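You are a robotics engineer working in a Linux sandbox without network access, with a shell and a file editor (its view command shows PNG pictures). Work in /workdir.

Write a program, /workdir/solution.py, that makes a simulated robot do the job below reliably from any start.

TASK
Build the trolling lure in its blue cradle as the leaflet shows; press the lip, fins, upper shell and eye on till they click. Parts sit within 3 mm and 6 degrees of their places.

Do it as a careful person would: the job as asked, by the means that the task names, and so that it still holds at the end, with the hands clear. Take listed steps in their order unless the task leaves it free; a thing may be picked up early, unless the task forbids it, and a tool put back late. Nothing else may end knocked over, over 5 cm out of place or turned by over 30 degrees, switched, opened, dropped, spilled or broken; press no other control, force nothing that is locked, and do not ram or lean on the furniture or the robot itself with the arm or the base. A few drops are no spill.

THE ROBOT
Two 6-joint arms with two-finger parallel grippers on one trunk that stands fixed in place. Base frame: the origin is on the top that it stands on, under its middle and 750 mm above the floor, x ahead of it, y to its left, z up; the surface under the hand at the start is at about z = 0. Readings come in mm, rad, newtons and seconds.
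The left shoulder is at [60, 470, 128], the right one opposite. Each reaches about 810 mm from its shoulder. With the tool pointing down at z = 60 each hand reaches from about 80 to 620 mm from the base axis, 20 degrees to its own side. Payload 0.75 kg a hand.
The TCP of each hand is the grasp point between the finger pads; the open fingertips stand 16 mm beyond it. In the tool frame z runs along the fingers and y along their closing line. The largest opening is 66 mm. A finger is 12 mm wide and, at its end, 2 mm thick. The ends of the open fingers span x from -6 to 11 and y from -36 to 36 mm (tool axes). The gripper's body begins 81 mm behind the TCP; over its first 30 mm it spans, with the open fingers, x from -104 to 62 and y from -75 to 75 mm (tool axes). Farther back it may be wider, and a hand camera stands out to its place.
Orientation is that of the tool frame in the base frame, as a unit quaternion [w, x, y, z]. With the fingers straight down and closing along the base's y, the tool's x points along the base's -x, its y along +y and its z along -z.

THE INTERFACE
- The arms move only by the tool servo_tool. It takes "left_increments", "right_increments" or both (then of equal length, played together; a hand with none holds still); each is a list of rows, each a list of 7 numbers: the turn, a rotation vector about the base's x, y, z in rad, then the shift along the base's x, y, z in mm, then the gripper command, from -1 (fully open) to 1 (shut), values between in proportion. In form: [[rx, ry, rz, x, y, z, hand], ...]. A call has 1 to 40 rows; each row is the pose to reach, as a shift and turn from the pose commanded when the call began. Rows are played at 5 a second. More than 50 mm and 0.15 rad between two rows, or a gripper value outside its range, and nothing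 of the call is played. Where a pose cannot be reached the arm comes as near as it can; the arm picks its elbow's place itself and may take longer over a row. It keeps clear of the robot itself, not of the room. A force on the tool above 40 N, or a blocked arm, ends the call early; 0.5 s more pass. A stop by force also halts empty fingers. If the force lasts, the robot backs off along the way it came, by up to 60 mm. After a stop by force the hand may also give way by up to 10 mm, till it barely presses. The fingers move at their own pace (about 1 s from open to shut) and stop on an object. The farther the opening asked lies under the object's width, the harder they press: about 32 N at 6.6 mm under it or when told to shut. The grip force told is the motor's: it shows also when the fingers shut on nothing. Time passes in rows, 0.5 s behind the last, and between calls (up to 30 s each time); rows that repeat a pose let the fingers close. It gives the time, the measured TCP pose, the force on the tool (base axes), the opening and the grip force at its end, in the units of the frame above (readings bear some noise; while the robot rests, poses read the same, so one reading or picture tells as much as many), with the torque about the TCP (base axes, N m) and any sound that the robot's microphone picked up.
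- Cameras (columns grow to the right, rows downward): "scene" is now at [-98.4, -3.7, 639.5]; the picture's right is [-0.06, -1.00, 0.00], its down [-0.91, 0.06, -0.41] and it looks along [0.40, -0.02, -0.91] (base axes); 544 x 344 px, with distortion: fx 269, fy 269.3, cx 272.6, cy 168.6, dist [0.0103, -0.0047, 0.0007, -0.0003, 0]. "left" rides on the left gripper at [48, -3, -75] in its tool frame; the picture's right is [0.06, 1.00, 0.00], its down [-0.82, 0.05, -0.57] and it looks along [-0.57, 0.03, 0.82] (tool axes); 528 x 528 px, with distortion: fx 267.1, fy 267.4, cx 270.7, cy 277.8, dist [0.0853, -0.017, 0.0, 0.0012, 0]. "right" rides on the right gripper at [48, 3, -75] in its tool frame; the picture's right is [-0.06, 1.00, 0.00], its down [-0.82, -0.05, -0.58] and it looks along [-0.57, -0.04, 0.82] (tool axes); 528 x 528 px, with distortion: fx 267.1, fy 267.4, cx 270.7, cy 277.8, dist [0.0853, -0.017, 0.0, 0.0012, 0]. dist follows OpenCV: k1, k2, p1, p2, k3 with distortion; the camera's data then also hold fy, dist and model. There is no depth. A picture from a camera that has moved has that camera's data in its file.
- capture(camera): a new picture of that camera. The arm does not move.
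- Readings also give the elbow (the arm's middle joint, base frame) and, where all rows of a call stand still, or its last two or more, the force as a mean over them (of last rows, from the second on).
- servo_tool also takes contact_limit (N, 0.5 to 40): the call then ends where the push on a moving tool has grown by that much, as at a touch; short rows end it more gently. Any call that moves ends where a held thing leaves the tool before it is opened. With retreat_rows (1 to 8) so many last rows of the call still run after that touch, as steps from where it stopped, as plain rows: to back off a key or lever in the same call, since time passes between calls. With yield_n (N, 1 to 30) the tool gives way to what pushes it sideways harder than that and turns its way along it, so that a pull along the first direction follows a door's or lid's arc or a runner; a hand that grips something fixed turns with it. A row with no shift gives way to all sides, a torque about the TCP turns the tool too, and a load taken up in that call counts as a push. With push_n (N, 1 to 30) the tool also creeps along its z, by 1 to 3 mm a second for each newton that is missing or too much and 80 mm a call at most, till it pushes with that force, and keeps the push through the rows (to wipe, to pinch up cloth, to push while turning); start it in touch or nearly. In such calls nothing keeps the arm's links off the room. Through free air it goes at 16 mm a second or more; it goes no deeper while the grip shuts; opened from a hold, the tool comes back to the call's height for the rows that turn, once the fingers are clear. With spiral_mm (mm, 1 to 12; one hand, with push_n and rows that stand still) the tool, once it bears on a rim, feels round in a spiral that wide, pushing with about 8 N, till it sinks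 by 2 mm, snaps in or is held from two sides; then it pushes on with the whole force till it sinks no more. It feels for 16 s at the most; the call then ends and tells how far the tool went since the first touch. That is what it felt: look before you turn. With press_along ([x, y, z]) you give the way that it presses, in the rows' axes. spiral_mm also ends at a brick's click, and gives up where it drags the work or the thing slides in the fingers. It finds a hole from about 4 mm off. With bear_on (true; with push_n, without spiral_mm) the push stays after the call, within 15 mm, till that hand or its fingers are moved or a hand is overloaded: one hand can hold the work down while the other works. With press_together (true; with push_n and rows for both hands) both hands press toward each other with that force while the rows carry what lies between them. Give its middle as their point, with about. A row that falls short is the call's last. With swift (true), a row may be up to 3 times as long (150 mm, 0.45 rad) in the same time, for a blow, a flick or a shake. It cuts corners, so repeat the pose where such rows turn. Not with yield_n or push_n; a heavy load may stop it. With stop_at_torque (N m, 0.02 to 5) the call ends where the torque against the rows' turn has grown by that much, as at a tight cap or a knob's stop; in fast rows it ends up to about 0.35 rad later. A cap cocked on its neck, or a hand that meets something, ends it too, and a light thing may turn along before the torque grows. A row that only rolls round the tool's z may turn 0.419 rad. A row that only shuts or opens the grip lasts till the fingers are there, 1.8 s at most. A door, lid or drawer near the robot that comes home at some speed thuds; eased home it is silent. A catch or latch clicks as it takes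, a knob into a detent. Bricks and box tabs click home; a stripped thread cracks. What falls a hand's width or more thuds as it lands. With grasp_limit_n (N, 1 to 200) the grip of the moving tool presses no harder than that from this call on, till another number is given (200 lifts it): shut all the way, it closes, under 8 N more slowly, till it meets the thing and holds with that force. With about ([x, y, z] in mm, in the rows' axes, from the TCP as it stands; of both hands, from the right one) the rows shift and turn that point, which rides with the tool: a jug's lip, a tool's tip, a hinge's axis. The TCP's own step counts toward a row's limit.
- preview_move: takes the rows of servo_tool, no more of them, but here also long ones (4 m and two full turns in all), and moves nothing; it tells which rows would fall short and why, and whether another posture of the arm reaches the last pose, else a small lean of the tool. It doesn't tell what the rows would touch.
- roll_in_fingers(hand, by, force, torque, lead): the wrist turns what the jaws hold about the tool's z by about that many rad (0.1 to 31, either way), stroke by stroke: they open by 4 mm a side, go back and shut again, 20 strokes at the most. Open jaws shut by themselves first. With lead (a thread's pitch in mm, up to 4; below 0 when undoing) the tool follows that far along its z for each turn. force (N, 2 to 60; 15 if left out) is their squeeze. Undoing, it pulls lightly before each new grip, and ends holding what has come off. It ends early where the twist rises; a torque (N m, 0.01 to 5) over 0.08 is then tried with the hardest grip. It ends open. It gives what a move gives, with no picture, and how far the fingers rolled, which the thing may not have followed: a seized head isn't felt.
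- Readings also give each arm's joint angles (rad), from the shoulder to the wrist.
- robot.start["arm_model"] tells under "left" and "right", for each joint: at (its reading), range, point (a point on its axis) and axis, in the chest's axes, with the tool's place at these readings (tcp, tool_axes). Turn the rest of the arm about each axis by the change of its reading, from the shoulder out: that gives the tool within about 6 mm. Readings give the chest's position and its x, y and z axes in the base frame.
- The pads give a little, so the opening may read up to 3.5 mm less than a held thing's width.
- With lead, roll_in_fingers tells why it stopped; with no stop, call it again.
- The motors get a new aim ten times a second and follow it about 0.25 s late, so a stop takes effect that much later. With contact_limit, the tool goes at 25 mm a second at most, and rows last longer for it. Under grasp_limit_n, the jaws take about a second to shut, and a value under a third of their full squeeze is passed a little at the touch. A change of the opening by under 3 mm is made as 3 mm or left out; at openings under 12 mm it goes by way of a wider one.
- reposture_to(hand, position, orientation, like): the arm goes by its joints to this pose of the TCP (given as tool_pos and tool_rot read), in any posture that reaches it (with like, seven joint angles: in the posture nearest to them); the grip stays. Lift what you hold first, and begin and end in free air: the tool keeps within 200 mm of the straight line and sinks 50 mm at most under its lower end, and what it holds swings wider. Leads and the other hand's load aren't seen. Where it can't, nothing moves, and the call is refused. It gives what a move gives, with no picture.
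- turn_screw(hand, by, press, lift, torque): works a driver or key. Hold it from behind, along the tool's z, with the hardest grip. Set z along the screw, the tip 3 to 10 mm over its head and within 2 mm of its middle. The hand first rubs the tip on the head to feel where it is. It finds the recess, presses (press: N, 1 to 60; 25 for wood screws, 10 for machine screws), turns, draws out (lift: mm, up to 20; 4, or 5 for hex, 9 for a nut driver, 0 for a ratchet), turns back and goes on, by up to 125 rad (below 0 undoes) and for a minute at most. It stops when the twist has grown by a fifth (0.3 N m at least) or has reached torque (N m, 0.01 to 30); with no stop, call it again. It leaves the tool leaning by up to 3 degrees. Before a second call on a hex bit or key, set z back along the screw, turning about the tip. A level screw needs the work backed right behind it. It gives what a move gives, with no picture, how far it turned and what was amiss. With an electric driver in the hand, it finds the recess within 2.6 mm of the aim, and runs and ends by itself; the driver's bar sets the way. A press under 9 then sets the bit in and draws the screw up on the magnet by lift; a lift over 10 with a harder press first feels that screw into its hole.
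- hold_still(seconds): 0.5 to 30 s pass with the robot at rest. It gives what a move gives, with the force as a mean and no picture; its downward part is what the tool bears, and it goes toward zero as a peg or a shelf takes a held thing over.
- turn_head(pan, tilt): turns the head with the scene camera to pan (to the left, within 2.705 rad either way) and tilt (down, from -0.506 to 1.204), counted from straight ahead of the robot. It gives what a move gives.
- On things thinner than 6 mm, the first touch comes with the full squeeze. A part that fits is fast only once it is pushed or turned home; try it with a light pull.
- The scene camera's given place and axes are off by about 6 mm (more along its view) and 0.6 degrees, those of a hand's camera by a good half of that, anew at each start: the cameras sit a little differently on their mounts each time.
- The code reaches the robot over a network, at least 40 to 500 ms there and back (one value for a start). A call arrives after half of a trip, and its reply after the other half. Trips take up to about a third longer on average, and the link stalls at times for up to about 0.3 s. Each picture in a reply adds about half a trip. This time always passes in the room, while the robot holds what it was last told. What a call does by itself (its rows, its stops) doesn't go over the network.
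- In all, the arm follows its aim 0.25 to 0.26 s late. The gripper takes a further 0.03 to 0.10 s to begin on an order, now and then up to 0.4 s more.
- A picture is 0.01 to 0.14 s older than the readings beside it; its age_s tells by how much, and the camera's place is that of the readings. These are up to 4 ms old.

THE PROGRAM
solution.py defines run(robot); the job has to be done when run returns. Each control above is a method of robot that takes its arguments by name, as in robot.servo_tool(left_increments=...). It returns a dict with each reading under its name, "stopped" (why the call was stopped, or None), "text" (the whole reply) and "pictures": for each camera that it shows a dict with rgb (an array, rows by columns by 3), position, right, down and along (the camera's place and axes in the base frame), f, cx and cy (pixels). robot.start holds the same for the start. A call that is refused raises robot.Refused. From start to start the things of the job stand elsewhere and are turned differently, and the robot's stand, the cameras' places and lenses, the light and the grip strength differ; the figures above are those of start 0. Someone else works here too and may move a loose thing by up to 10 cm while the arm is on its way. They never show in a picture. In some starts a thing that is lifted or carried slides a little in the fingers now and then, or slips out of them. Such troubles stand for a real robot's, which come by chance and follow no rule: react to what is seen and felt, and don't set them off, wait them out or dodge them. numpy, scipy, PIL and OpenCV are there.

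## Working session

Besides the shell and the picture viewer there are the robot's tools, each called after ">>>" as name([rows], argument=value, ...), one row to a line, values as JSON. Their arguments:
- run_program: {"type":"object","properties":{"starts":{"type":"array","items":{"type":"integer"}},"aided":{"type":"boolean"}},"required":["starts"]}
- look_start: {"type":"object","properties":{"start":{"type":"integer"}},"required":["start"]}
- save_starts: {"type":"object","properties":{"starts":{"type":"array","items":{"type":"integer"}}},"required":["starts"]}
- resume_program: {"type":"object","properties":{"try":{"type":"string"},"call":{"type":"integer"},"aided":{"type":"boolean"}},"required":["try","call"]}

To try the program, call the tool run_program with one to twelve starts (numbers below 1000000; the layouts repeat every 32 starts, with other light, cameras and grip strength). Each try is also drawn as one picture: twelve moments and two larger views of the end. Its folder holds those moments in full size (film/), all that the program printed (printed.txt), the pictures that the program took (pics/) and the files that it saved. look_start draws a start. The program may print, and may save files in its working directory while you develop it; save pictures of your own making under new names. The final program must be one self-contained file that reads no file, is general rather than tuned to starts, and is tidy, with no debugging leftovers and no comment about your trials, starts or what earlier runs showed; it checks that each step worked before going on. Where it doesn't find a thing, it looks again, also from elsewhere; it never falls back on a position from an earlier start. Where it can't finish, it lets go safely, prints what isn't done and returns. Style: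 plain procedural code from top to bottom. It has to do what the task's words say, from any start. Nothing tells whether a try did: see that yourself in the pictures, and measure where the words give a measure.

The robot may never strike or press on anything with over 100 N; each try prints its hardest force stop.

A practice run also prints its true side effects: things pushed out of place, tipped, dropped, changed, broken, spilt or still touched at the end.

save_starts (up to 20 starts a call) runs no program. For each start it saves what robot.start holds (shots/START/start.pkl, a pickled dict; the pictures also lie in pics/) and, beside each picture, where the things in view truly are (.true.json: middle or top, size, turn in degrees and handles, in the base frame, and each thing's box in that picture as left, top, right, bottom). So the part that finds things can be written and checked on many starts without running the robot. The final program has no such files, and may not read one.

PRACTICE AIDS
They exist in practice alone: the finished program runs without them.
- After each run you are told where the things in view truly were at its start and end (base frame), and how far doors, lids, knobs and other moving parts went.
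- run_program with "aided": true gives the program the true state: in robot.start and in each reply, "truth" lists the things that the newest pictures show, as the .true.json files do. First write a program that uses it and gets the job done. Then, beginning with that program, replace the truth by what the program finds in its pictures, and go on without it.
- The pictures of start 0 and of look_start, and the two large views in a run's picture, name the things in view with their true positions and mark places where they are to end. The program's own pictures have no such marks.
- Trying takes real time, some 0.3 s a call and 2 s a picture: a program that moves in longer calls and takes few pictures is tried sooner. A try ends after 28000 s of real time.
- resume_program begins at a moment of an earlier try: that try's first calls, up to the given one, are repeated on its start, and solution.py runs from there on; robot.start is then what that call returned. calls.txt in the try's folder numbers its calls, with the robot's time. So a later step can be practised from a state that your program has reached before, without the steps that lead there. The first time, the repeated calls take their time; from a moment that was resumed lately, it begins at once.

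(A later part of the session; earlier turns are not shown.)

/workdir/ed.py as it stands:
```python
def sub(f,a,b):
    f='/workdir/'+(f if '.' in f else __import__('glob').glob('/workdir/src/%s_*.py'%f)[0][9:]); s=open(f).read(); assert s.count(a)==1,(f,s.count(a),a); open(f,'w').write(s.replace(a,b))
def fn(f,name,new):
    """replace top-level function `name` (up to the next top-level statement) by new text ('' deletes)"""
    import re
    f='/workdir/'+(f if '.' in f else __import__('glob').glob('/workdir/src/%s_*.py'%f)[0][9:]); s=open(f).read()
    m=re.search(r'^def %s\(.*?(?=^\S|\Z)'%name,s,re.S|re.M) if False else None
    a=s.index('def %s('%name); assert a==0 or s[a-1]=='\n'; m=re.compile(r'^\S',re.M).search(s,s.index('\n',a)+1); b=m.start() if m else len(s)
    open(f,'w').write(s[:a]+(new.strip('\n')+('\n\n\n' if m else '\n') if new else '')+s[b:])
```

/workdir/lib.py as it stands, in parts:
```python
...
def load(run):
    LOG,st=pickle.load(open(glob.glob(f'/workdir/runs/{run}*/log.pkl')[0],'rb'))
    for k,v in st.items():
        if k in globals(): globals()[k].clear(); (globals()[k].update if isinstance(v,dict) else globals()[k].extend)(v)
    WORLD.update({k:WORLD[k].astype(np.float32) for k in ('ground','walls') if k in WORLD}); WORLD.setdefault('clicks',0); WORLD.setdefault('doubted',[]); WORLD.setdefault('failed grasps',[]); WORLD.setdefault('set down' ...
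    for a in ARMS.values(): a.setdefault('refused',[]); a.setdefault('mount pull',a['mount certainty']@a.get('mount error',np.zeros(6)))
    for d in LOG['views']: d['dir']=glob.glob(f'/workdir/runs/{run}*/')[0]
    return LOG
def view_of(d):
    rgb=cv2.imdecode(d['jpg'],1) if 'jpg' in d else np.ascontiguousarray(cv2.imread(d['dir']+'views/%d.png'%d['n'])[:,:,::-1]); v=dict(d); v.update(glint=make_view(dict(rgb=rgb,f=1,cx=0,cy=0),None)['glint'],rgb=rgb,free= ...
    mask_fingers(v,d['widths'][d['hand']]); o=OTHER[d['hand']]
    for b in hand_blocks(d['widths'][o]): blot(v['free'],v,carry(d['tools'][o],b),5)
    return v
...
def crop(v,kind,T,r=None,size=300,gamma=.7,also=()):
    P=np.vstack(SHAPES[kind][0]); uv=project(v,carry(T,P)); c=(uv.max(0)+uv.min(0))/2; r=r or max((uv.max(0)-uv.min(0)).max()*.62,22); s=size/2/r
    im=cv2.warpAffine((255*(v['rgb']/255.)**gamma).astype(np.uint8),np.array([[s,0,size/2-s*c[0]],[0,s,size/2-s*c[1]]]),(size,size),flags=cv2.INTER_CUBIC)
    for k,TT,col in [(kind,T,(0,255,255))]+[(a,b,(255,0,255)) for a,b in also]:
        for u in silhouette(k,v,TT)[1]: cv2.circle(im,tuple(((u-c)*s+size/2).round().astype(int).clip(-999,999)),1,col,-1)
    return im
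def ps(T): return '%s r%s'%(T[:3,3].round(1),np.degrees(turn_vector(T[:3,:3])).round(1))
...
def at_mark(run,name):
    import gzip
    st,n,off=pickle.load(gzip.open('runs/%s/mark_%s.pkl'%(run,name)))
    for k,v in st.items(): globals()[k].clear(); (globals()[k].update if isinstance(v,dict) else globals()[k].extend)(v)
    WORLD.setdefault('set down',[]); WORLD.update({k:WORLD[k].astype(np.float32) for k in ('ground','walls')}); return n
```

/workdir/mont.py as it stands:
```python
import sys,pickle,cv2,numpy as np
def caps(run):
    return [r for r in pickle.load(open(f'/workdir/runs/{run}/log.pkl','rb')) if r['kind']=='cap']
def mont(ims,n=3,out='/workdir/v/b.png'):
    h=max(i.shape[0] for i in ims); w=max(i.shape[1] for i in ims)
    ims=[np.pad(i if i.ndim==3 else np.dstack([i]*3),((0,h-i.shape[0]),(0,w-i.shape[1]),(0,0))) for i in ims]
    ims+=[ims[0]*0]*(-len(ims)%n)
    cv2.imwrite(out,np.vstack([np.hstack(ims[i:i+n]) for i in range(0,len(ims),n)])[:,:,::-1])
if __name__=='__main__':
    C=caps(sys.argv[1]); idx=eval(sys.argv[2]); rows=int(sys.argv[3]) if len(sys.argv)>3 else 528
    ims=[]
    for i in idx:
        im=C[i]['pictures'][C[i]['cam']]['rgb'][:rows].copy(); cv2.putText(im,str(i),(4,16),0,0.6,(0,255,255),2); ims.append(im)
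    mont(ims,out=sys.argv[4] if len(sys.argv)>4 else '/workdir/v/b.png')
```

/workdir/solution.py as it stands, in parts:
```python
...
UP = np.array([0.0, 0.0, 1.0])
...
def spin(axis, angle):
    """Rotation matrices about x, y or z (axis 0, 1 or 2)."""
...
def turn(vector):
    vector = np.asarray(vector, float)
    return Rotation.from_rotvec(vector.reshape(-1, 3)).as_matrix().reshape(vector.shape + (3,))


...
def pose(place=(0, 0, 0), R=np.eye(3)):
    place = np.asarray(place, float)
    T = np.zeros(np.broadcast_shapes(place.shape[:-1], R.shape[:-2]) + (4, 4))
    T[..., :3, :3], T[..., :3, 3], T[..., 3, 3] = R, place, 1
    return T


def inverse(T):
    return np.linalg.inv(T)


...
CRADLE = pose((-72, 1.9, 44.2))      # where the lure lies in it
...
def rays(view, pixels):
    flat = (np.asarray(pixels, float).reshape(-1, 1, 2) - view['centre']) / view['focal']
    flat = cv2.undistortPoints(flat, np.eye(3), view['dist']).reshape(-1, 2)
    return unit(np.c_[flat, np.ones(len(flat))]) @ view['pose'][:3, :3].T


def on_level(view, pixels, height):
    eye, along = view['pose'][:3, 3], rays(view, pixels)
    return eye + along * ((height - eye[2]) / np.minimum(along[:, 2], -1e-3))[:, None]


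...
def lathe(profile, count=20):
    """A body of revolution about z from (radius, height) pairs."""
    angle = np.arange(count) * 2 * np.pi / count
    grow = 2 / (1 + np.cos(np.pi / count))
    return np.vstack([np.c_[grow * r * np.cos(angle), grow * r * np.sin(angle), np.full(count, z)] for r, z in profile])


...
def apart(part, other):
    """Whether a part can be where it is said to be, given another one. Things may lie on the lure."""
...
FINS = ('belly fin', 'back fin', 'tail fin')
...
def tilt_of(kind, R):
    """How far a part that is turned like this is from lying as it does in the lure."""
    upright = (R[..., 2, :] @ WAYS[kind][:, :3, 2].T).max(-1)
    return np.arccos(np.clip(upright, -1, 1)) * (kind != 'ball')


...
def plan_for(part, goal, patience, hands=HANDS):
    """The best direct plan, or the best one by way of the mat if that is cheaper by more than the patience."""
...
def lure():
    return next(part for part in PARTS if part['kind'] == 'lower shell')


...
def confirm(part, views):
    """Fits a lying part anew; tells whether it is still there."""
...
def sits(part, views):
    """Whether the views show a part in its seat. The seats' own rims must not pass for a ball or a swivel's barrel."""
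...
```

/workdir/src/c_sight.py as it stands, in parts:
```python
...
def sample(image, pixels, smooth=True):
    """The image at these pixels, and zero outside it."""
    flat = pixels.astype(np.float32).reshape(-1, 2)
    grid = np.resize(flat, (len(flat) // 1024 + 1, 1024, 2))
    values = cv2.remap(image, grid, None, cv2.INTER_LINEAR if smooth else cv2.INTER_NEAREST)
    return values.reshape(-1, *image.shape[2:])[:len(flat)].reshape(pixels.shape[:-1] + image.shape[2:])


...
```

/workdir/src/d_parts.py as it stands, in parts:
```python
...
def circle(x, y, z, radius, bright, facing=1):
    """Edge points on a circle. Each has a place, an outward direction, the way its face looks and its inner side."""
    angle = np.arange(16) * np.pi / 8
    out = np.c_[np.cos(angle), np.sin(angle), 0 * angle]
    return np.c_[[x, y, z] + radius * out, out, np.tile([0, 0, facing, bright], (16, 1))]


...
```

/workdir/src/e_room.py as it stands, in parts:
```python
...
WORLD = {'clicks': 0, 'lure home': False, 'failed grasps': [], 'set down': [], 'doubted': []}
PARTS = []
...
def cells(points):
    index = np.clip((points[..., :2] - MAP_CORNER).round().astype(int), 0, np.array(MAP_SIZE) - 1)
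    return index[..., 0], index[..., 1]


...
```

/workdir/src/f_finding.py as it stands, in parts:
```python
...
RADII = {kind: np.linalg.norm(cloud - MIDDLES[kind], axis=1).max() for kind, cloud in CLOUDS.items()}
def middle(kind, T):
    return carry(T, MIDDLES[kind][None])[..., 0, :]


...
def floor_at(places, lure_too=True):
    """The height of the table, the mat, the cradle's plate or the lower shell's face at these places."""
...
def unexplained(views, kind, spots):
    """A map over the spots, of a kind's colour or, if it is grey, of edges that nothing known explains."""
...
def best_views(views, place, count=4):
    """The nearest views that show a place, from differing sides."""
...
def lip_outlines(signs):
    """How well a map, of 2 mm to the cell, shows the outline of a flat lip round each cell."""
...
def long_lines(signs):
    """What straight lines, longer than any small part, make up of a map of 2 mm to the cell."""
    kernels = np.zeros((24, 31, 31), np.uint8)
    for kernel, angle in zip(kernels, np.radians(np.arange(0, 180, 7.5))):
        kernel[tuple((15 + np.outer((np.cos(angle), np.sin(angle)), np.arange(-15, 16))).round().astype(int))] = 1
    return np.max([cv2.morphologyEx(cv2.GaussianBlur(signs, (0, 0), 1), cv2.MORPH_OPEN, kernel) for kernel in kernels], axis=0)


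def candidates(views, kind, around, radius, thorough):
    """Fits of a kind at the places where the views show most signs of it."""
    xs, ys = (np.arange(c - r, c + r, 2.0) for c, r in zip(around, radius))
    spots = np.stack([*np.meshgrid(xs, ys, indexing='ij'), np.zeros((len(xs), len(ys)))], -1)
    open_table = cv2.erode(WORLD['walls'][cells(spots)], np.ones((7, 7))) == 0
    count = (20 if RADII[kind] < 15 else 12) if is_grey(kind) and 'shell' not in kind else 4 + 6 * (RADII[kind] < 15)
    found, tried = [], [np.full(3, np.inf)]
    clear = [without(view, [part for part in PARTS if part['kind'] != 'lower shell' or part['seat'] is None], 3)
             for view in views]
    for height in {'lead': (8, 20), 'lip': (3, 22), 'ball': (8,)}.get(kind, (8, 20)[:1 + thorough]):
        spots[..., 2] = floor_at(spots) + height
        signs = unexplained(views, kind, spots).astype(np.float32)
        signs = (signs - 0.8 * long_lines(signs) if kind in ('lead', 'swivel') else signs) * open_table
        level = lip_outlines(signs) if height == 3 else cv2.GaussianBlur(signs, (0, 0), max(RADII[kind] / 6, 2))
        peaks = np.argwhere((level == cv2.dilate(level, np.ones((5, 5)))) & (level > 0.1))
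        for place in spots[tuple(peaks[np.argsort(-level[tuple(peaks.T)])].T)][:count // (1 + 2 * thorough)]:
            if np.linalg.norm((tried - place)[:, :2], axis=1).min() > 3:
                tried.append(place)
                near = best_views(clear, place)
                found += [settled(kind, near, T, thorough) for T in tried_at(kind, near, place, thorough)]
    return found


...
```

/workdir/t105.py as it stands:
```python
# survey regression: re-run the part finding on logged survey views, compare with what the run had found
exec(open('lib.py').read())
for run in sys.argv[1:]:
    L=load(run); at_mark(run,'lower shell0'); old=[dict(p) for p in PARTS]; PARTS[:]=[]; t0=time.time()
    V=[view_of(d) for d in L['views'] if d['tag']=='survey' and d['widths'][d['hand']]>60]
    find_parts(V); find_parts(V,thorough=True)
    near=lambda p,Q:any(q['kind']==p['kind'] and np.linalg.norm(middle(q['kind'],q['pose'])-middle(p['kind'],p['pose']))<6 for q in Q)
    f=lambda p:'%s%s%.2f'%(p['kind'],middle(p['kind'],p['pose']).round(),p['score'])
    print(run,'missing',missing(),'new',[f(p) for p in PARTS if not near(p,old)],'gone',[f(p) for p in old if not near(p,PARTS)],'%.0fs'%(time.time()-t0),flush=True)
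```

```bash
cd /workdir; for s in 138 140 142 143 145 151 153 155 160; do python3 sm.py 045_start$s . odd | sed 's/{down[^}]*}/D/g; s/SSS*/S+/g' | cut -c1-330; done
```

```text
138 68 lower shell 0: L0.9 w51.9@82 mmmmm h1.9
138 399 ball 2: S+ L32. w10.2@526 mm h2.6 s.6265708
138 550 swivel 0: L0.2 w8.5@566 mmmm h-0.1 s.50
140 125 lead 0: L0.3 w11.5@142 mmmm h2.4 s.75
140 456 swivel 1: R1.8 w8.6@475 mmmmm h1.1 s.63
140 631 belly fin 0: R1.2 w7.6@646 mm h1.9 p24 s.62 POKE1.5 p18 <snap> p21
140 695 back fin 0: R0.7 w7.6@719 mmmm h0.9 p21 <snap> p24
140 754 tail fin 0: R0.2 w7.9@770 mm h6.4 <stoppedinrow3(> f1.9 p21 <snap> p24 s.52 s.58 s.50 s.43 s.52 s.77 s.0419574 s.80 s.0249897 s.9790714
140 813 upper shell 0: R0.1 w52.2@830 <stoppedinrow5(> {LOST upper shell@[ 103.3 -137.3 101.2] s0.70} R0.1 w52.2@859 mmm h5.1 {wiggle 0 -1 [-0.13 -1.49 5.24] [0.1 3.5 3.2]} {wiggle 1 0 [ 1.04 -2.09 3.88] [-4. 7.2 2.7]} {wiggle -1 0 [-0.87 -1.69 2.52] [6.6 4.5 3.4]} p18 <snap> p21 <pop> s.62 POKE-0.7 p21 <snap> p24
140 923 eye 0: R0.9 w12.6@944 mm h1.3 p24 s.59 POKE1.2 p15 <snap> p18 {park both}
142 68 lower shell 0: L0.9 w51.8@80 mmmm h0.4
142 259 brass 1: L0.3 w9.5@284 mmmm h2.1 s.41
142 406 ball 2: S L8.2 w10.3@476 D L2.8 w10.3@509 mm h3.7 s.79470134
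142 647 lip 0: R2.3 w1.9@665 mmmm h7.7 <stoppedinrow3(> f0.9 p24 s.60 POKE1.2 p24 s.55 POKE1.3 p24 {reseat } s.46 {unclicked } L1.9 {escape right [ 0. 0. 50.]} w1.9@828 mmmm h0.2 p12 <snap> p15
142 873 belly fin 0: R1.4 w7.6@896 mmmmm h1.4 p24 s.58 {park both} {escape left [ 0. 60. 0.]} POKE1.5 p30 s.00 s.71 POKE1.9 p27 <snap> p30
142 1057 tail fin 0: R0.4 w7.6@1078 mm h5.2 <stoppedinrow3(> f1.8 p21 <snap> p24 {escape right [ 0. 0. 50.]} s.60 s.49 s.48 s.39 s.40 s.66494715 s.67563665 s.73 s.74 s.72897685
142 1166 eye 0: R1.8 w12.4@1188 mmmmm h1.1 p24 s.54 POKE1.6 p15 <snap> p18 {park both}
143 422 swivel 0: L0.1 {escape right [ 0. 0. 50.]} w8.4@439 mmmm h0.5 s.48
143 564 lip 0: L2.1 w1.9@594 mm h6.6 <stoppedinrow3(> f0.7 p18 <snap> p21
143 622 belly fin 0: R1.2 w7.4@645 mm h2.0 p24 s.45 {escape left [ 0. 0. 50.]} POKE0.9 p30 s.68 POKE1.6 p30 s.73 {unclicked } R0.6 w7.4@739 mm h1.3 p18 <snap> p21
143 809 tail fin 0: R0.3 w7.9@829 mm h1.8 p21 <snap> p24 s.55 s.50 s.58 s.48 s.51 s.70 s.72 s.43386483 s.35302985 s.5070262
143 909 eye 0: R3.2 w12.5@924 mm h0.5 p24 s.40 POKE2.0 p12 <snap> p15 {park both}
145 68 lower shell 0: L0.8 w51.8@81 mmmm h0.5
145 183 lead 1: L3.1 w11.4@201 mm h10.3 <stoppedinrow3(> f-0.2 s.62
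145 539 lip 0: L1.6 w1.8@564 mm h7.0 <stoppedinrow3(> f0.1
145 590 belly fin 0: R0.7 w7.8@611 mmm h3.9 <stoppedinrow3(> f0.8 p24 s.55 POKE0.1 p18 <snap> p21
145 837 eye 0: R4.6 w12.4@860 mmmm h4.2 <stoppedinrow3(> f0.8 p18 <snap> p21 {park both}
151 68 lower shell 0: L0.8 w51.9@82 mmmmm h2.0
151 283 brass 1: L0.1 w9.5@307 mmmm h1.9 s.48
151 567 swivel 2: L1.4 w8.6@585 mmmmm h0.4 s.60
151 636 lip 0: R3.2 w1.7@653 mm h6.6 <stoppedinrow3(> f1.4 p24 s.61 POKE1.2 p24 s.42 {escape left [ 0. -60. 50.]} POKE0.0 p12 <snap> p15
151 801 back fin 0: R1.0 w7.4@815 mmm h1.3 p24 s.66 POKE1.2 p21 <snap> p24
151 941 upper shell 0: R0.8 w53.0@958 mm h2.6 p24 s.68 POKE0.3 p24 <snap> p27
151 1012 eye 0: R2.7 w12.7@1028 mmmm h2.1 p24 s.59 POKE1.9 p12 <snap> p15 {park both}
153 68 lower shell 0: L2.1 w51.8@82 <stoppedinrow5(> {LOST lower shell@[104.8 122.2 94. ] s0.89} L1.9 w51.8@107 mm h1.6
153 177 lead 1: S L0.4 w11.5@237 mm h2.0 s.68
153 264 brass 0: L0.7 w9.6@285 mm h8.2 <[0.0,-0.6,-0.2> f-0.3 s.46
153 426 ball 2: R1.3 {escape left [60. 0. 0.]} w10.4@452 mm h3.8 s.3099121
153 605 lip 0: R1.7 w1.9@623 mm h7.2 <stoppedinrow3(> f0.7 p12 <snap> p15
153 658 belly fin 0: Rr41. w8.1@685 D S R8.6 w7.4@720 mmm h1.2 p21 <snap> p24
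153 858 upper shell 0: R0.1 w52.5@874 mmmmm h1.8 p21 <snap> p24
155 202 brass 0: L0.4 c.21 S L0.3 w9.5@231 mmm h2.0 s.38
155 259 brass 1: R6.0 w9.5@286 mmmmm h2.1 s.41
155 463 swivel 0: L0.1 w8.7@481 mmmm h-0.1 s.45
155 609 lip 0: R1.5 w1.9@629 mm h-0.1 p24 s.31 POKE0.8 p15 <snap> p18
155 804 tail fin 0: R0.3 w7.7@825 mmmm h2.0 p15 <snap> p18 s.57 s.48 s.58 s.47 s.62071824 s.59828925 s.70 s.60659766 s.71 s.43
155 878 upper shell 0: R0.0 w52.5@898 mmmmm h0.3 p21 <snap> p24
155 967 eye 0: R0.5 w12.4@984 mm h5.3 <stoppedinrow3(> f1.1 p24 s.47 POKE2.1 p15 <snap> p18 {park both}
160 68 lower shell 0: L1.3 w51.9@82 mmmmm h1.9
160 190 lead 1: S L0.2 w11.2@252 mm h2.4 s.70
160 561 swivel 1: R1.4 {escape left [-60. 60. 0.]} w8.5@581 mm h1.6 s.36 {rolled [ 0. -0. 0.] r[ -0. -30. 0.]} POKE-0.7 s.00 s.51 {rolled [ 0. -0. 0.] r[-0. 30. -0.]} POKE-1.4 s.00 s.45
160 697 lip 0: R1.5 w1.9@714 mmmmm h7.6 <stoppedinrow3(> f-0.2
160 772 belly fin 0: Rr62. w7.6@796 D Rr48. w7.6@828 D S R3.5 w7.6@859 mm h1.7 p24 s.64 POKE0.8 p21 <snap> p24
160 956 tail fin 0: R2.3 w7.9@980 mm h3.7 <stoppedinrow3(> f0.6 p21 <snap> p24 s.59 s.50 s.62 s.50 s.48 s.5990989 s.80 s.5588529 s.6254114 s.71
160 1072 eye 0: R6.4 w0.0@1089 S Rr64. w12.6@1109 D R7.2 w12.4@1147 mmmm h1.1 p21 <snap> p24 {park both}
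```

```bash
cd /workdir; (python3 t105.py 045_start149 045_start160 045_start173 > o1.txt & python3 t105.py 042_start128 042_start139 045_start142 > o2.txt; wait); cat o1.txt o2.txt; cat build.py
```

```text
045_start149 missing {} new ['lead[-64. 303.  21.]0.48'] gone [] 48s
045_start160 missing {'lip': 1} new ['lead[-139.  239.   21.]0.70'] gone ['lip[ -12. -169.   25.]0.84'] 74s
045_start173 missing {'ball': 1} new [] gone [] 54s
042_start128 missing {} new [] gone [] 57s
042_start139 missing {} new ['lead[ 87. 267.  21.]0.48'] gone ['lead[153. 215.   7.]0.56'] 58s
045_start142 missing {'ball': 1} new [] gone [] 54s
import glob,sys,re,ast
def source(): return ''.join(open(f).read() for f in sorted(glob.glob('/workdir/src/*.py')))
def final():
    s=re.sub(r'(?m)^ *trace\(.*\n','',source()); assert not re.search(r'(?<![.\w])trace\(',s); return s
if __name__=='__main__':
    if len(sys.argv)>1:   # dev: python3 build.py exp.py
        open('/workdir/solution.py','w').write(source()+'\n\n'+open('/workdir/harness.py').read()+'\n\n'+open(sys.argv[1]).read())
    else: open('/workdir/solution.py','w').write(final())
    compile(open('/workdir/solution.py').read(),'solution.py','exec')
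```

```bash
cd /workdir; cat > t116.py <<'E'
exec(open('lib.py').read())
run='045_start160'; L=load(run); at_mark(run,'lower shell0'); old=[dict(p) for p in PARTS]
V=[view_of(d) for d in L['views'] if d['tag']=='survey' and d['widths'][d['hand']]>60]
lip=[p for p in PARTS if p['kind']=='lip'][0]; print(ps(lip['pose']), [p['kind'] for p in PARTS])
PARTS[:]=[p for p in PARTS if p['kind'] not in('lip','lead','ball')]
for th in (False,True):
    C=candidates(V,'lip',(60,0),(310,480),th); print(['%s%.2f'%(ps(c['pose']),c['score']) for c in sorted(C,key=lambda c:-c['score'])[:3]])
    print(['%s%.2f'%(ps(c['pose']),c['score']) for c in C if np.linalg.norm(middle('lip',c['pose'])-middle('lip',lip['pose']))<25])
ims=[crop(v,'lip',lip['pose'],r=70,size=300) for v in best_views(V,lip['pose'][:3,3])]
xs, ys = np.arange(-250,250,2.), np.arange(-400,400,2.)
spots = np.stack([*np.meshgrid(xs, ys, indexing='ij'), np.zeros((len(xs), len(ys)))], -1)
open_table = cv2.erode(WORLD['walls'][cells(spots)], np.ones((7, 7))) == 0
spots[..., 2] = floor_at(spots) + 22
raw=unexplained(V,'lip',spots).astype(np.float32)
for signs in (raw,raw-.8*long_lines(raw)):
    level=cv2.GaussianBlur(signs*open_table,(0,0),RADII['lip']/6)
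    peaks = np.argwhere((level == cv2.dilate(level, np.ones((5, 5)))) & (level > 0.1)); peaks=peaks[np.argsort(-level[tuple(peaks.T)])]
    P=spots[tuple(peaks.T)]; d=np.linalg.norm((P-middle('lip',lip['pose']))[:,:2],axis=1); print([(int(i),d[i].round()) for i in np.where(d<20)[0]])
    im=np.dstack([np.clip(signs*300,0,255).astype(np.uint8)]*3)
    for p in peaks[:12]: cv2.circle(im,(int(p[1]),int(p[0])),3,(255,0,0),1)
    ims.append(im)
mont(ims,4)
E
python3 t116.py
```

```text
[ -35.6 -176.7   22.2] r[  6.5  -4.7 -72.2] ['lower shell', 'swivel', 'upper shell', 'swivel', 'swivel', 'eye', 'tail fin', 'back fin', 'belly fin', 'brass', 'brass', 'lip', 'ball', 'lead', 'ball', 'ball']
['[167.4  96.9   6.9] r[-97.7  27.3 134. ]0.32', '[138.  213.8  11.9] r[-100.3   16.2  134.5]0.31', '[139.1 167.5  10.9] r[-12.9 111.   13.9]0.30']
[]
['[-67.7 452.8  11.5] r[-112.1   39.3   90.7]0.47', '[-67.7 452.8  11.5] r[ 91.1 -41.  112.6]0.47', '[-61.1 457.2  12.3] r[ 95.4 -37.9 113.7]0.46']
[]
[(7, np.float64(3.0))]
[(2, np.float64(3.0))]
```

View /workdir/v/b.png

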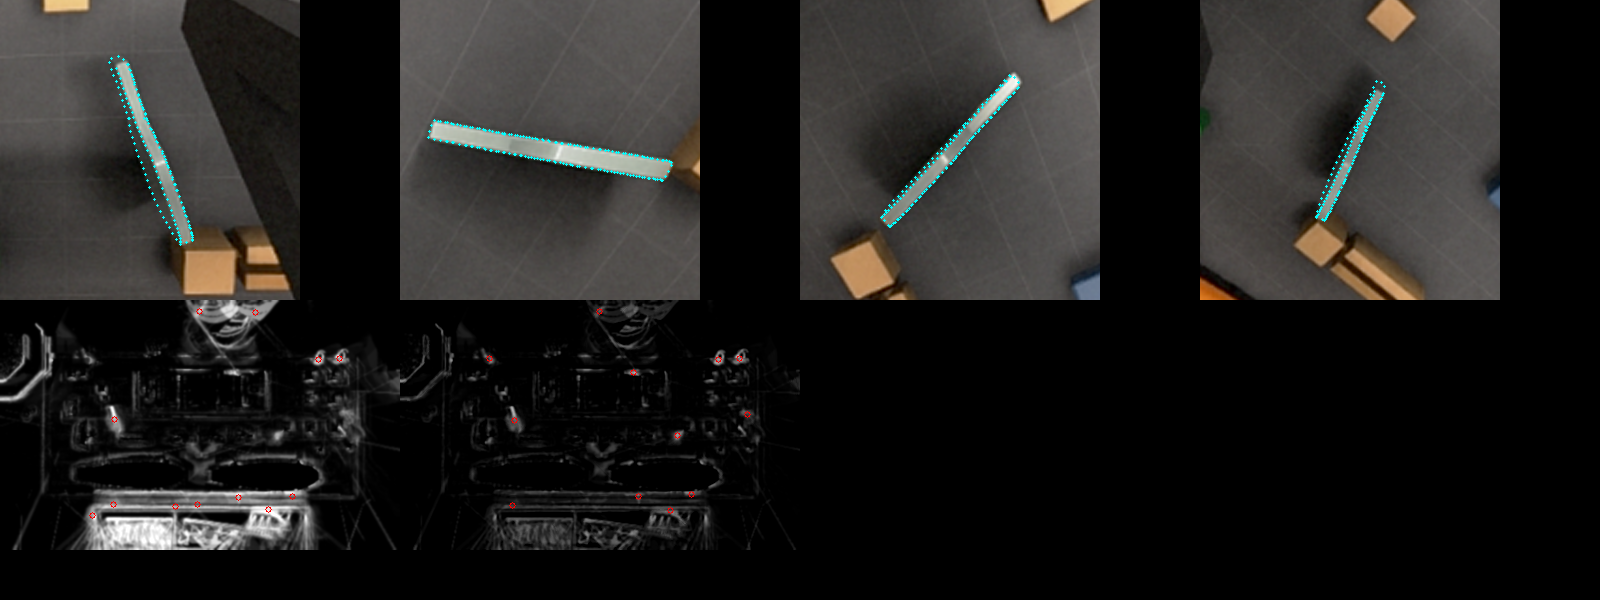

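```bash
cd /workdir; cat > e2.py <<'E'
exec(open('ed.py').read())
sub('f','''        signs = (signs - 0.8 * long_lines(signs) if kind in ('lead', 'swivel') else signs) * open_table
        level = lip_outlines(signs) if height == 3 else cv2.GaussianBlur(signs, (0, 0), max(RADII[kind] / 6, 2))
''','''        blobs = signs - 0.8 * long_lines(signs) if kind in ('lead', 'swivel', 'lip') else signs
        level = (lip_outlines(signs * open_table) if height == 3
                 else cv2.GaussianBlur(blobs * open_table, (0, 0), max(RADII[kind] / 6, 2)))
''')
E
python3 e2.py; (python3 t105.py 045_start160 045_start140 045_start151 > o1.txt & python3 t105.py 045_start138 045_start155 045_start153 > o2.txt; wait); cat o1.txt o2.txt; grep -H LOST runs/0{37,38,42,45}_start*/trace.txt | cut -c6-110; for r in 037 038 042 045; do grep -L XXXX runs/${r}_start*/printed.txt | wc -l; done
```

```text
045_start160 missing {} new ['lead[-139.  239.   21.]0.70'] gone [] 53s
045_start140 missing {} new [] gone [] 43s
045_start151 missing {} new [] gone [] 57s
045_start138 missing {} new ['ball[340. 186.   6.]0.43'] gone [] 56s
045_start155 missing {} new [] gone [] 56s
045_start153 missing {} new ['lead[-34. 205.  21.]0.60'] gone [] 39s
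038_start31/trace.txt:649 LOST belly fin@[-109.7 -89.8 75.6] s0.71
038_start31/trace.txt:903 LOST upper shell@[-73.6 1.8 78.3] s0.75
038_start55/trace.txt:224 LOST lead@[-77.6 235.9 107. ] s0.62
038_start57/trace.txt:499 LOST swivel@[-95.8 67.9 64.8] s0.78
042_start130/trace.txt:543 LOST swivel@[-88.1 -50.3 46.6] s0.76
042_start136/trace.txt:133 LOST lead@[-92.5 52.9 92.4] s0.91
045_start140/trace.txt:831 LOST upper shell@[ 103.3 -137.3 101.2] s0.70
045_start153/trace.txt:83 LOST lower shell@[104.8 122.2 94. ] s0.89
045_start165/trace.txt:89 LOST lower shell@[-47.8 10.1 73.4] s0.92
12
12
12
12
```

```bash
cd /workdir; python3 build.py; python3 -m pyflakes solution.py 2>&1 | head; python3 - <<'E'
import re,ast
s=open('/workdir/solution.py').read(); t=ast.parse(s)
names=[n.name for n in t.body if isinstance(n,ast.FunctionDef)]+[x.id for n in t.body if isinstance(n,ast.Assign) for y in n.targets for x in ast.walk(y) if isinstance(x,ast.Name)]
print('unused',[n for n in names if len(re.findall(r'\b%s\b'%n,s))<2])
import collections
print('dup',[n for n,c in collections.Counter([n.name for n in t.body if isinstance(n,ast.FunctionDef)]).items() if c>1])
print('long',[(i+1,len(l)) for i,l in enumerate(s.split('\n')) if len(l)>130], len(s.split('\n')))
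# unused locals / args
for f in t.body:
    if isinstance(f,ast.FunctionDef):
        st={x.id for x in ast.walk(f) if isinstance(x,ast.Name) and isinstance(x.ctx,ast.Store)}|{a.arg for a in f.args.args}
        ld={x.id for x in ast.walk(f) if isinstance(x,ast.Name) and isinstance(x.ctx,ast.Load)}
        if st-ld-{'_'}: print(f.name,st-ld-{'_'})
import builtins
glob=set(names)|set(dir(builtins))|{a.asname or a.name for n in t.body if isinstance(n,(ast.Import,ast.ImportFrom)) for a in n.names}|{x.id for n in t.body if isinstance(n,ast.For) for x in ast.walk(n) if isinstance(x,ast.Name) and isinstance(x.ctx,ast.Store)}
for f in t.body:
    if isinstance(f,ast.FunctionDef):
        loc={x.id for x in ast.walk(f) if isinstance(x,ast.Name) and isinstance(x.ctx,ast.Store)}|{a.arg for x in ast.walk(f) if isinstance(x,ast.arguments) for a in x.args+[x.vararg,x.kwarg] if a}|{x.name for x in ast.walk(f) if isinstance(x,(ast.FunctionDef,ast.ExceptHandler))}
        und={x.id for x in ast.walk(f) if isinstance(x,ast.Name) and isinstance(x.ctx,ast.Load)}-loc-glob
        if und: print('UNDEF',f.name,und)
E
head -24 solution.py; grep -n "print\|open(\|LOG\|truth\|Refused" solution.py; sed -n '/^def note_reply/,/^def look/p' solution.py | head -120; cat harness.py | cut -c1-220
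```

```text
python3.13: No module named pyflakes
unused ['on_level', 'run']
dup []
long [(1348, 131), (1729, 146)] 2378
"""Builds the trolling lure in its cradle.

Lengths are in mm, angles in rad. Poses are 4 x 4 matrices in the mat's frame (origin under the
mat's middle, x away from the robot, y toward the cradle's nose, z up from the table) unless they
are called readings, which are in the robot's base frame.
"""
import cv2
import numpy as np
from scipy.spatial import ConvexHull, cKDTree
from scipy.spatial.transform import Rotation

HANDS = ('left', 'right')
OTHER = {'left': 'right', 'right': 'left'}
SIDES = {'left': 1, 'right': -1}
UP = np.array([0.0, 0.0, 1.0])
DOWN = np.diag([-1.0, 1.0, -1.0])


# ---------------------------------------------------------------- frames

def unit(v):
    v = np.asarray(v, float)
    return v / (np.linalg.norm(v, axis=-1, keepdims=True) + 1e-12)

263:    except robot.Refused as refusal:
2377:    print('Not done: ' + ', '.join(lacking) if lacking else 'The lure is built.')
def note_reply(reply, hand=None, commanded=0.0):
    for side in HANDS:
        arm = ARMS[side]
        q = backward(side, read_pose(reply, side))
        arm['slack'] = arm['slack'] + (commanded if side == hand else 0) - (q - arm['q'])
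        arm['q'], arm['width'] = q, reply[side + '_gripper_width']
        arm['force'] = arm['base'][:3, :3] @ reply[side + '_ft_force']
        if not touches(side):
            arm['slack'] = np.clip(arm['slack'], -FRICTION_BAND, FRICTION_BAND)
    for part in PARTS:
        if part['hand']:
            part['pose'] = tool(part['hand']) @ part['in hand']
    heard = reply.get('heard') or ''
    WORLD['clicks'] += heard.count('snap') + heard.count('click') - heard.count('pop')
    return reply


def touches(hand):
    """Whether the hand bears down harder than the joints' friction can feign."""
    return ARMS[hand]['force'][2] > 5


def play(robot, hand, path, hold=1, **options):
    """Commands a path of readings, which begins at the present command."""
    arm = ARMS[hand]
    aim = arm['q'] + arm['slack']
    start = forward(hand, aim)
    path = np.concatenate([path] + [path[-1:]] * hold)
    rows = np.c_[turn_vector(path[:, :3, :3] @ start[:3, :3].T).round(5),
                 (path[:, :3, 3] - start[:3, 3]).round(3), np.full(len(path), arm['grip'])]
    try:
        reply = robot.servo_tool(**{hand + '_increments': rows.tolist()}, **options)
    except robot.Refused as refusal:
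        return {'stopped': str(refusal)}
    note_reply(reply, hand, backward(hand, path[-1]) - aim)
    if 'out of reach' in reply['text']:
        arm['refused'] += [backward(hand, path[-1])] * ('other arm' not in reply['text'])
        reply = dict(reply, stopped='out of reach')
    if reply['stopped']:
        arm['slack'] = np.zeros(6)
    return reply


def slide(robot, hand, by, pace=4.0, hold=1, **options):
    """Shifts the command along a line, without turning it."""
    arm = ARMS[hand]
    by = np.asarray(by, float) @ base_pose(hand, arm['calibration'])[:3, :3]
    count = int(np.clip(np.ceil(np.linalg.norm(by) / pace), 1, 40 - hold))
    path = shifted(forward(hand, arm['q'] + arm['slack']), np.outer(np.arange(1, count + 1) / count, by))
    return play(robot, hand, path, hold, **options)


def move(robot, hand, T, pace=30.0):
    """Goes to T along a straight line, with the wrist turning the way its joints allow."""
    arm = ARMS[hand]
    goal = joints_for(hand, T)
    while True:
        aim = arm['q'] + arm['slack']
        ahead = np.clip(arm['slack'] + 3 * (goal - arm['q']), -FRICTION_BAND, FRICTION_BAND)
        ends = forward(hand, np.array([aim, goal + ahead]))
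        line = ends[1, :3, 3] - ends[0, :3, 3]
        swing = turn_vector(forward(hand, np.linspace(aim, goal, 21)[1:])[:, :3, :3]
                            @ inverse(forward(hand, np.linspace(aim, goal, 21)[:-1])[:, :3, :3]))
        count = int(max(np.linalg.norm(line) / pace, 20 * np.linalg.norm(swing, axis=1).max() / 0.11)) + 2
        share = np.arange(1, count + 1) / count
        share = (share - 0.25 * np.sin(2 * np.pi * share) / (2 * np.pi))[:38, None]
        path = forward(hand, aim + share * (goal + ahead - aim))
        path[:, :3, 3] = ends[0, :3, 3] + share * line
        reply = play(robot, hand, path, 2)
        if reply['stopped'] or count <= 38:
            return reply


def tool_slopes(hand):
    """How the tool turns and shifts with each joint."""
    arm, T = ARMS[hand], tool(hand)
    return slopes(lambda q: displacement(T, true_pose(hand, q, arm['calibration'])), arm['q'], np.full(6, 1e-4))[1]


def shift_command(hand, wanted):
    """The shift of the command that takes up the joints' play and then moves the tool as wanted."""
    J = tool_slopes(hand)
    to_joints, by = np.linalg.inv(J)[:, 3:], np.array(wanted, float)
    for _ in range(60):
        ahead = ARMS[hand]['slack'] + to_joints @ by
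        by += 0.4 * (wanted - J[3:] @ (ahead - np.clip(ahead, -FRICTION_BAND, FRICTION_BAND)))
    return by


def step_to(robot, hand, place, point=(0, 0, 0)):
    """One careful step that brings a point of the tool's frame to a place nearby."""
    return slide(robot, hand, shift_command(hand, place - (tool(hand) @ pose(point))[:3, 3]), hold=2)


def settle(robot, hand, T, point=(0, 0, 0), within=0.3, angle=0.02):
    """Brings the tool from nearby to T, most exactly at one point of it; tells whether it got there."""
    for _ in range(3):
        if np.linalg.norm(gap(tool(hand), T)[:3]) > angle and move(robot, hand, T, 8.0)['stopped']:
            return False
    place = (T @ pose(point))[:3, 3]
    for _ in range(8):
        miss = place - (tool(hand) @ pose(point))[:3, 3]
        if np.hypot(miss[0], miss[1]) < within and abs(miss[2]) < 2 * within:
            return True
        if ARMS[hand]['force'][2] > 8 and miss[2] < 0 or step_to(robot, hand, place, point)['stopped']:
            break
    return False


def bear(robot, hand, force):
    """Shifts the command by what the joints must give for the tool to press with this force."""
    arm = ARMS[hand]
    lacking = force + arm['force']
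    lacking[:2] *= max(1 - SIDE_FRICTION / (np.linalg.norm(lacking[:2]) + 1e-6), 0)
    give = 0.85 * lacking @ tool_slopes(hand)[3:] / STIFFNESS
    return play(robot, hand, forward(hand, arm['q'] + arm['slack'] + np.outer((0.35, 0.7, 1), give)), 3)


def sink(robot, hand, bottom, force=7):
    """Goes straight down to a height, unless the tool comes to bear on something with this force."""
import gzip, pickle, time, glob, os
np.set_printoptions(precision=2, suppress=True, linewidth=190)
LOG = {'calls': [], 'views': [], 'truth': None, 'n': 0, 't': 0, 'marks': []}
class Rec:
    def __init__(s, r):
        s.r = r; s.start = r.start; s.Refused = r.Refused; LOG['truth'] = r.start.get('truth'); LOG['truth0'] = LOG['truth']
        LOG['all'] = {}
    def __getattr__(s, name):
        f = getattr(s.r, name)
        def call(**k):
            rep = f(**k); LOG['n'] += 1; LOG['t'] = rep.get('t', LOG['t']); LOG['last'] = rep
            extra = {a: b for a, b in rep.items() if not a.startswith(('left', 'right', 'chest', 'head', 'text', 'truth', 'pictures', 'taken', 'stops so far', 'stopped in')) and a != 't' and b is not None}
            if extra: trace('reply', *[str(b)[:75] for b in extra.values()])
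            if rep.get('truth'): LOG['truth'] = rep['truth']
            LOG['calls'].append((LOG['n'], name, {a: (b if not a.endswith('increments') else (a[0], len(b), b[-1])) for a, b in k.items()},
                                 {a: b for a, b in rep.items() if a not in ('pictures', 'truth')}))
            return rep
        return call
_look = look
def look(robot, hand, *a, **k):
    v = _look(robot, hand, *a, **k)
    LOG['views'].append(dict({a: b for a, b in v.items() if not (isinstance(b, np.ndarray) and b.size > 1000)}, n=LOG['n'], truth=LOG['truth'], tag=LOG.get('tag'),
                             tools={h: tool(h) for h in HANDS}, widths={h: ARMS[h]['width'] for h in HANDS}, qs={h: ARMS[h]['q'] for h in HANDS},
                             parts=[dict(p) for p in PARTS]))
    os.makedirs('views', exist_ok=True); cv2.imwrite('views/%d.png' % LOG['n'], v['rgb'][:, :, ::-1], [cv2.IMWRITE_PNG_COMPRESSION, 1])
    return v
STATE = ('ARMS', 'PARTS', 'WORLD')
def slim(): return dict(ARMS=ARMS, PARTS=PARTS, WORLD={k: (v.astype(np.float16) if k in ('ground', 'walls') else v) for k, v in WORLD.items()})
def fat():
    WORLD.setdefault('set down', [])
    for k in ('ground', 'walls'): WORLD[k] = WORLD[k].astype(np.float32)
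    for a in ARMS.values(): a.setdefault('refused', []); a.setdefault('mount pull', a['mount certainty'] @ a.get('mount error', np.zeros(6)))
def save():
    LOG.pop('last', None)
    pickle.dump((LOG, slim()), open('log.pkl', 'wb'))
def mark(name):
    pickle.dump((slim(), LOG['n'], LOG.get('offset')), gzip.open('mark_%s.pkl' % name, 'wb', 1))
    trace('MARK', name, round(LOG['t']))
def restore(run, name):
    st, LOG['n'], LOG['offset'] = pickle.load(gzip.open('/workdir/runs/%s/mark_%s.pkl' % (run, name), 'rb'))
    for k, v in st.items(): globals()[k].clear(); (globals()[k].update if isinstance(v, dict) else globals()[k].extend)(v)
    fat()
def truth(name=None):
    if LOG.get('offset') is None:
        LOG['offset'] = np.array([t for t in LOG['truth0'] if t['name'] == 'upper lure shell'][0]['centre']) - [100, -140, 30]
    return [dict(t, centre=np.array(t['centre']) - LOG['offset']) for t in LOG['truth'] if name is None or name in t['name']]
def down(x, y, z, yaw=0, pitch=0, roll=0):
    return pose((x, y, z), spin(2, np.radians(yaw)) @ spin(1, np.radians(pitch)) @ spin(0, np.radians(roll)) @ DOWN)
_run = run
def run(robot):
    robot = Rec(robot); t0 = time.time()
    try: experiment(robot)
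    finally:
        save(); print('calls', LOG['n'], 'pics', len(LOG['views']), 'sim t', round(LOG['t']), 'real', round(time.time() - t0), 'cpu', round(time.process_time()))
def txt(r,h):
    skip=('left_','right_','left j','right j','chest','head','t:','truth')
    return 'w%.1f g%.0f F%s | '%(r[h+'_gripper_width'],r[h+'_grasp_force'],np.round(r[h+'_ft_force']))+' '.join(l for l in r['text'].split('\n') if not l.startswith(skip))[:420]
def ps(T): return '%s r%s'%(T[:3,3].round(1),np.degrees(turn_vector(T[:3,:3])).round(1))
def tt(name): return ['%s y%d t%d'%(t['centre'].astype(int),t['yaw'],t['tilt']) for t in truth(name)]

def fmt(x):
    if isinstance(x, dict) and 'kind' in x: return '%s@%s s%.2f' % (x['kind'], middle(x['kind'], x['pose']).round(1), x['score'])
    if isinstance(x, np.ndarray) and x.shape == (4, 4): return ps(x)
    if isinstance(x, np.ndarray) and x.shape == (6,): return '%s r%s' % (x[3:].round(1), np.degrees(x[:3]).round(1))
    if isinstance(x, float): return '%.2f' % x
    return str(x)
def trace(what, *a):
    if what == 'at': a = (a[0], gap(a[1], tool(a[0])), 'lean %d' % np.degrees(np.arccos(-a[1][2, 2])), a[2])
    if what == 'lifted': a = (ARMS[a[0]]['width'],)
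    if what == 'held': a = (displacement(a[1], a[0]), a[2])
    line = '%d %s %s' % (LOG['n'], what, ' '.join(fmt(x) for x in a))
    open('trace.txt', 'a').write(' '.join(line.split()) + '\n')
def true_at(kind, c):
    t = [t for t in truth() if KIND.get(t['name']) == kind]
    return min(t, key=lambda t: np.linalg.norm(t['centre'] - c)) if t else None
KIND={'lower lure shell':'lower shell','upper lure shell':'upper shell','lead ballast weight':'lead','brass ballast weight':'brass','rattle ball':'ball','hook swivel':'swivel','diving lip':'lip','tail fin':'tail fin','ba
def restore_at(robot, run, n):
    L, st = pickle.load(open('/workdir/runs/%s/log.pkl' % run, 'rb'))
    for k, v in st.items(): globals()[k].clear(); (globals()[k].update if isinstance(v, dict) else globals()[k].extend)(v)
    PARTS[:] = [d for d in L['views'] if d['n'] <= n][-1]['parts']
    LOG['n'], LOG['offset'] = n, L.get('offset')
    r = [c[3] for c in L['calls'] if c[0] <= n and 't' in c[3]][-1]
    for h in HANDS:
        inc = [c[2][h + '_increments'] for c in L['calls'] if c[0] <= n and h + '_increments' in c[2]][-1]
        ARMS[h].update(grip=inc[2][6], slack=np.zeros(6), q=backward(h, read_pose(r, h)))
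    fat()
    note_reply(r)
```

```bash
cd /workdir; grep -n -B3 -A8 "def on_level" src/*.py | cut -c1-150; sed -n '1348p;1729p' solution.py; grep -n "^ *#\|  # " solution.py | cut -c1-170 | grep -v -- "-------"
```

```text
src/c_sight.py-74-    return unit(np.c_[flat, np.ones(len(flat))]) @ view['pose'][:3, :3].T
src/c_sight.py-75-
src/c_sight.py-76-
src/c_sight.py:77:def on_level(view, pixels, height):
src/c_sight.py-78-    eye, along = view['pose'][:3, 3], rays(view, pixels)
src/c_sight.py-79-    return eye + along * ((height - eye[2]) / np.minimum(along[:, 2], -1e-3))[:, None]
src/c_sight.py-80-
src/c_sight.py-81-
src/c_sight.py-82-def sample(image, pixels, smooth=True):
src/c_sight.py-83-    """The image at these pixels, and zero outside it."""
src/c_sight.py-84-    flat = pixels.astype(np.float32).reshape(-1, 2)
src/c_sight.py-85-    grid = np.resize(flat, (len(flat) // 1024 + 1, 1024, 2))
    lines = (lathe([(1, 11), (3.5, 11)])[None] if upright else 6.5 * (turn(np.outer(np.linspace(-.7, .7, 5), along)) @ UP)[:, None]
    prices += np.where(tilt < most, 14 * tilt + 30 * (kind in FINS) * np.maximum(tilt - 1.25, 0), 45 + 28 * np.abs(tilt - tilt_of(kind, halfway)))
102:# The tool's own frame has the axes of the reading and its origin between the fingers' ends.
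104:# How far off each may be: joint zeros, sag, the base on the mat, the camera on its mount, the fingers.
107:STIFFNESS = np.array([145.0, 245.0, 340.0, 55.0, 100.0, 40.0]) * 1000      # N mm per rad
108:SIDE_FRICTION = 6.0      # N that the joints' friction may feign sideways
227:#
228:# Each joint rests somewhere inside a band of friction about its command. 'slack' follows how far
229:# the command is ahead of the joint, so that a move can take up that play.
379:BRIGHT, DARK, LINE, EITHER = 1, -1, 0, 2      # what an edge has on its inner side
381:# Flat tops as x, y, length along x, length along y, height.
383:CRADLE = pose((-72, 1.9, 44.2))      # where the lure lies in it
659:#
660:# A part is a union of convex pieces, given by their corners. The lure's frame lies in the middle of
661:# the face between its shells, with y toward the nose and x toward the back.
745:# pieces; the mix of colours that sets the part off, and its side of the outline; edges on its top
851:ELBOW_ROOM = 28      # what one arm keeps from the other
1116:# The colours a kind may have, against the mat's grey: log red over green, and log yellow over blue.
1123:ROLLS = spin(1, np.radians((0, 30, -30, 60, -60, 90)))      # a swivel's barrel lies on any of its flats
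1124:ROLLED = pose(np.outer((0, 4, 4), UP), ROLLS[:3])           # the lower shell may lie over to either side
1142:# The turns that leave a part looking the same.
1147:# These look the same either way up, but click only one way up, which has to be found by trying.
1150:# Where the kit's holders take the parts.
1407:        # The shadow beside a lying lead weight can pass for its edge.
1574:# A lower shell that lies over to one side is taken at a slant to its face.
1578:# Grasps that only serve to turn a part over, to stand it up or to take it out of a corner.
1598:# How high over its seat a part meets the lure, and how high it may be when the fingers let go.
1602:LOWEST = dict(RELEASE, swivel=-1)      # a swivel that drops rolls over, so it is set right down
1603:# How much wider than a part the fingers stand when they go round it, and when they leave it.
1688:# From what tilt these still come to stand when let go. If that is out of reach, they are laid in this other way,
1689:# with a heading that lets the next grasp right them.
1691:# A lip must be stood up exactly or laid flat; one that is upside down is let go at a slant, to topple.
1972:            # A shell may swing freely about the closing line; it then levels itself as it is set down.
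1981:            'upper shell': (0, 5, 18.7), 'eye': (0, 0, 9.3)}      # and where a finger presses each
1982:# The lip enters its slot with its inner corner first, and a little outside its place.
1983:# The upper shell enters a little toward the tail, which keeps it off the lip's tab.
2169:# Where the left hand takes its first pictures: place, turn about z and lean. The right one mirrors them.
```

```bash
cd /workdir; cat > e3.py <<'E'
exec(open('ed.py').read())
sub('c','''def on_level(view, pixels, height):
    eye, along = view['pose'][:3, 3], rays(view, pixels)
    return eye + along * ((height - eye[2]) / np.minimum(along[:, 2], -1e-3))[:, None]


''','')
sub('f','''    lines = (lathe([(1, 11), (3.5, 11)])[None] if upright else 6.5 * (turn(np.outer(np.linspace(-.7, .7, 5), along)) @ UP)[:, None]
             + np.outer([-15, *np.linspace(-8, 8, 9), 15], along))
''','''    flank = 6.5 * (turn(np.outer(np.linspace(-.7, .7, 5), along)) @ UP)[:, None]
    lines = lathe([(1, 11), (3.5, 11)])[None] if upright else flank + np.outer([-15, *np.linspace(-8, 8, 9), 15], along)
''')
sub('g','''    prices += np.where(tilt < most, 14 * tilt + 30 * (kind in FINS) * np.maximum(tilt - 1.25, 0), 45 + 28 * np.abs(tilt - tilt_of(kind, halfway)))
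''','''    prices += np.where(tilt < most, 14 * tilt + 30 * (kind in FINS) * np.maximum(tilt - 1.25, 0),
                       45 + 28 * np.abs(tilt - tilt_of(kind, halfway)))
''')
E
python3 e3.py; python3 build.py; grep -n "rays(" solution.py; cat > t117.py <<'E'
exec(open('lib.py').read())
run='045_start173'; L=load(run)
for ns in ((1246,1248),(1256,1260),(1251,1253)):
    D=[d for d in L['views'] if d['n'] in ns]; PARTS[:]=D[-1]['parts']; V=[view_of(d) for d in D]
    print(ns,[(p['kind'],p['seat'],sits(p,V)) for p in PARTS if p['kind']=='ball'])
print(apart(dict(kind='ball',pose=pose((-112.7,64.9,27.7)),seat=None),[p for p in PARTS if p['kind']=='swivel' and p['seat']==1][0]))
# plans for shells at home, and for a rolled one on the open mat
for run in ('045_start165','045_start140'):
    L=load(run); at_mark(run,'lower shell0'); p=lure(); t0=time.time(); pl=plan_for(p,CRADLE,9); print(pl['price'],pl['hand'],pl['width'],ps(inverse(p['pose'])@pl['tool']),time.time()-t0)
    for r in (.25,.55,-.55):
        p['pose']=pose((65,130,35),spin(1,r)); pl=plan_for(p,CRADLE,9); print(r,pl['price'],pl['hand'],pl['width'],pl['rest'] is None,ps(inverse(p['pose'])@pl['tool']))
    at_mark(run,'lower shell0'); p=lure()
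    V=[view_of(d) for d in L['views'] if d['n']<=76][-3:]; print(confirm(p,V),ps(p['pose']))
E
python3 t117.py
```

```text
445:def rays(view, pixels):
707:    return np.stack(np.broadcast_arrays(x, y, rise * (0.68 * width + 0.5)), -1)
(1246, 1248) [('ball', 0, np.True_), ('ball', 1, np.True_), ('ball', 2, np.True_)]
(1256, 1260) [('ball', 0, np.True_), ('ball', 1, np.True_), ('ball', 2, np.True_)]
(1251, 1253) [('ball', 0, np.True_), ('ball', 1, np.True_), ('ball', 2, np.True_)]
False
0.8658761202041193 left 54 [ 0.  8. -6.] r[-127.3 -127.3   -0. ] 0.07607340812683105
0.25 1.0290994673901674 left 54 True [ 0.  8. -6.] r[-127.3 -127.3   -0. ]
0.55 1.6315189978827194 left 54 True [ 0.  8. -6.] r[-127.3 -127.3   -0. ]
-0.55 1.6554377203474786 left 54 True [ 0.  8. -6.] r[127.3 127.3  -0. ]
True [100.2 129.1  33.9] r[-0.1 -0.2 -0. ]
2.2496576453568573 left 54 [ 0.  8. -6.] r[127.3 127.3  -0. ] 0.07554936408996582
0.25 2.5660778433654503 left 54 True [ 0.  8. -6.] r[-127.3 -127.3   -0. ]
0.55 3.90123160989224 left 54 True [ 0. 37. -6.] r[-127.3  127.3    0. ]
-0.55 2.5116510507441454 left 54 True [ 0.  8. -6.] r[127.3 127.3  -0. ]
True [100.2 129.2  34. ] r[-0.1 -0.  -0. ]
```

```bash
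cd /workdir; python3 - <<'E'
import re
s=open('src/c_sight.py').read()
s2=re.sub(r'(?s)def rays\(view, pixels\):.*?\n\n\n','',s,count=1); print(len(s)-len(s2)); open('src/c_sight.py','w').write(s2)
E
python3 build.py; cp -r src old/src_046; python3 - <<'E'
import re,ast,random
s=open('/workdir/solution.py').read(); t=ast.parse(s)
names=[n.name for n in t.body if isinstance(n,ast.FunctionDef)]+[x.id for n in t.body if isinstance(n,ast.Assign) for y in n.targets for x in ast.walk(y) if isinstance(x,ast.Name)]
print('unused',[n for n in names if len(re.findall(r'\b%s\b'%n,s))<2], len(re.findall(r'\brays\b',s)))
exec(s); print(run)
random.seed(); L=random.sample(range(32),10); print([l+32*random.randrange(10,300) for l in L], L)
E
df -h /workdir | tail -1
```

```text
267
unused ['run'] 0
<function run at 0x7f7e4d7a8720>
[8735, 2276, 2141, 6280, 1856, 1942, 2169, 4162, 4050, 876] [31, 4, 29, 8, 0, 22, 25, 2, 18, 12]
/dev/vda        252G   24G   58G  29% /
```

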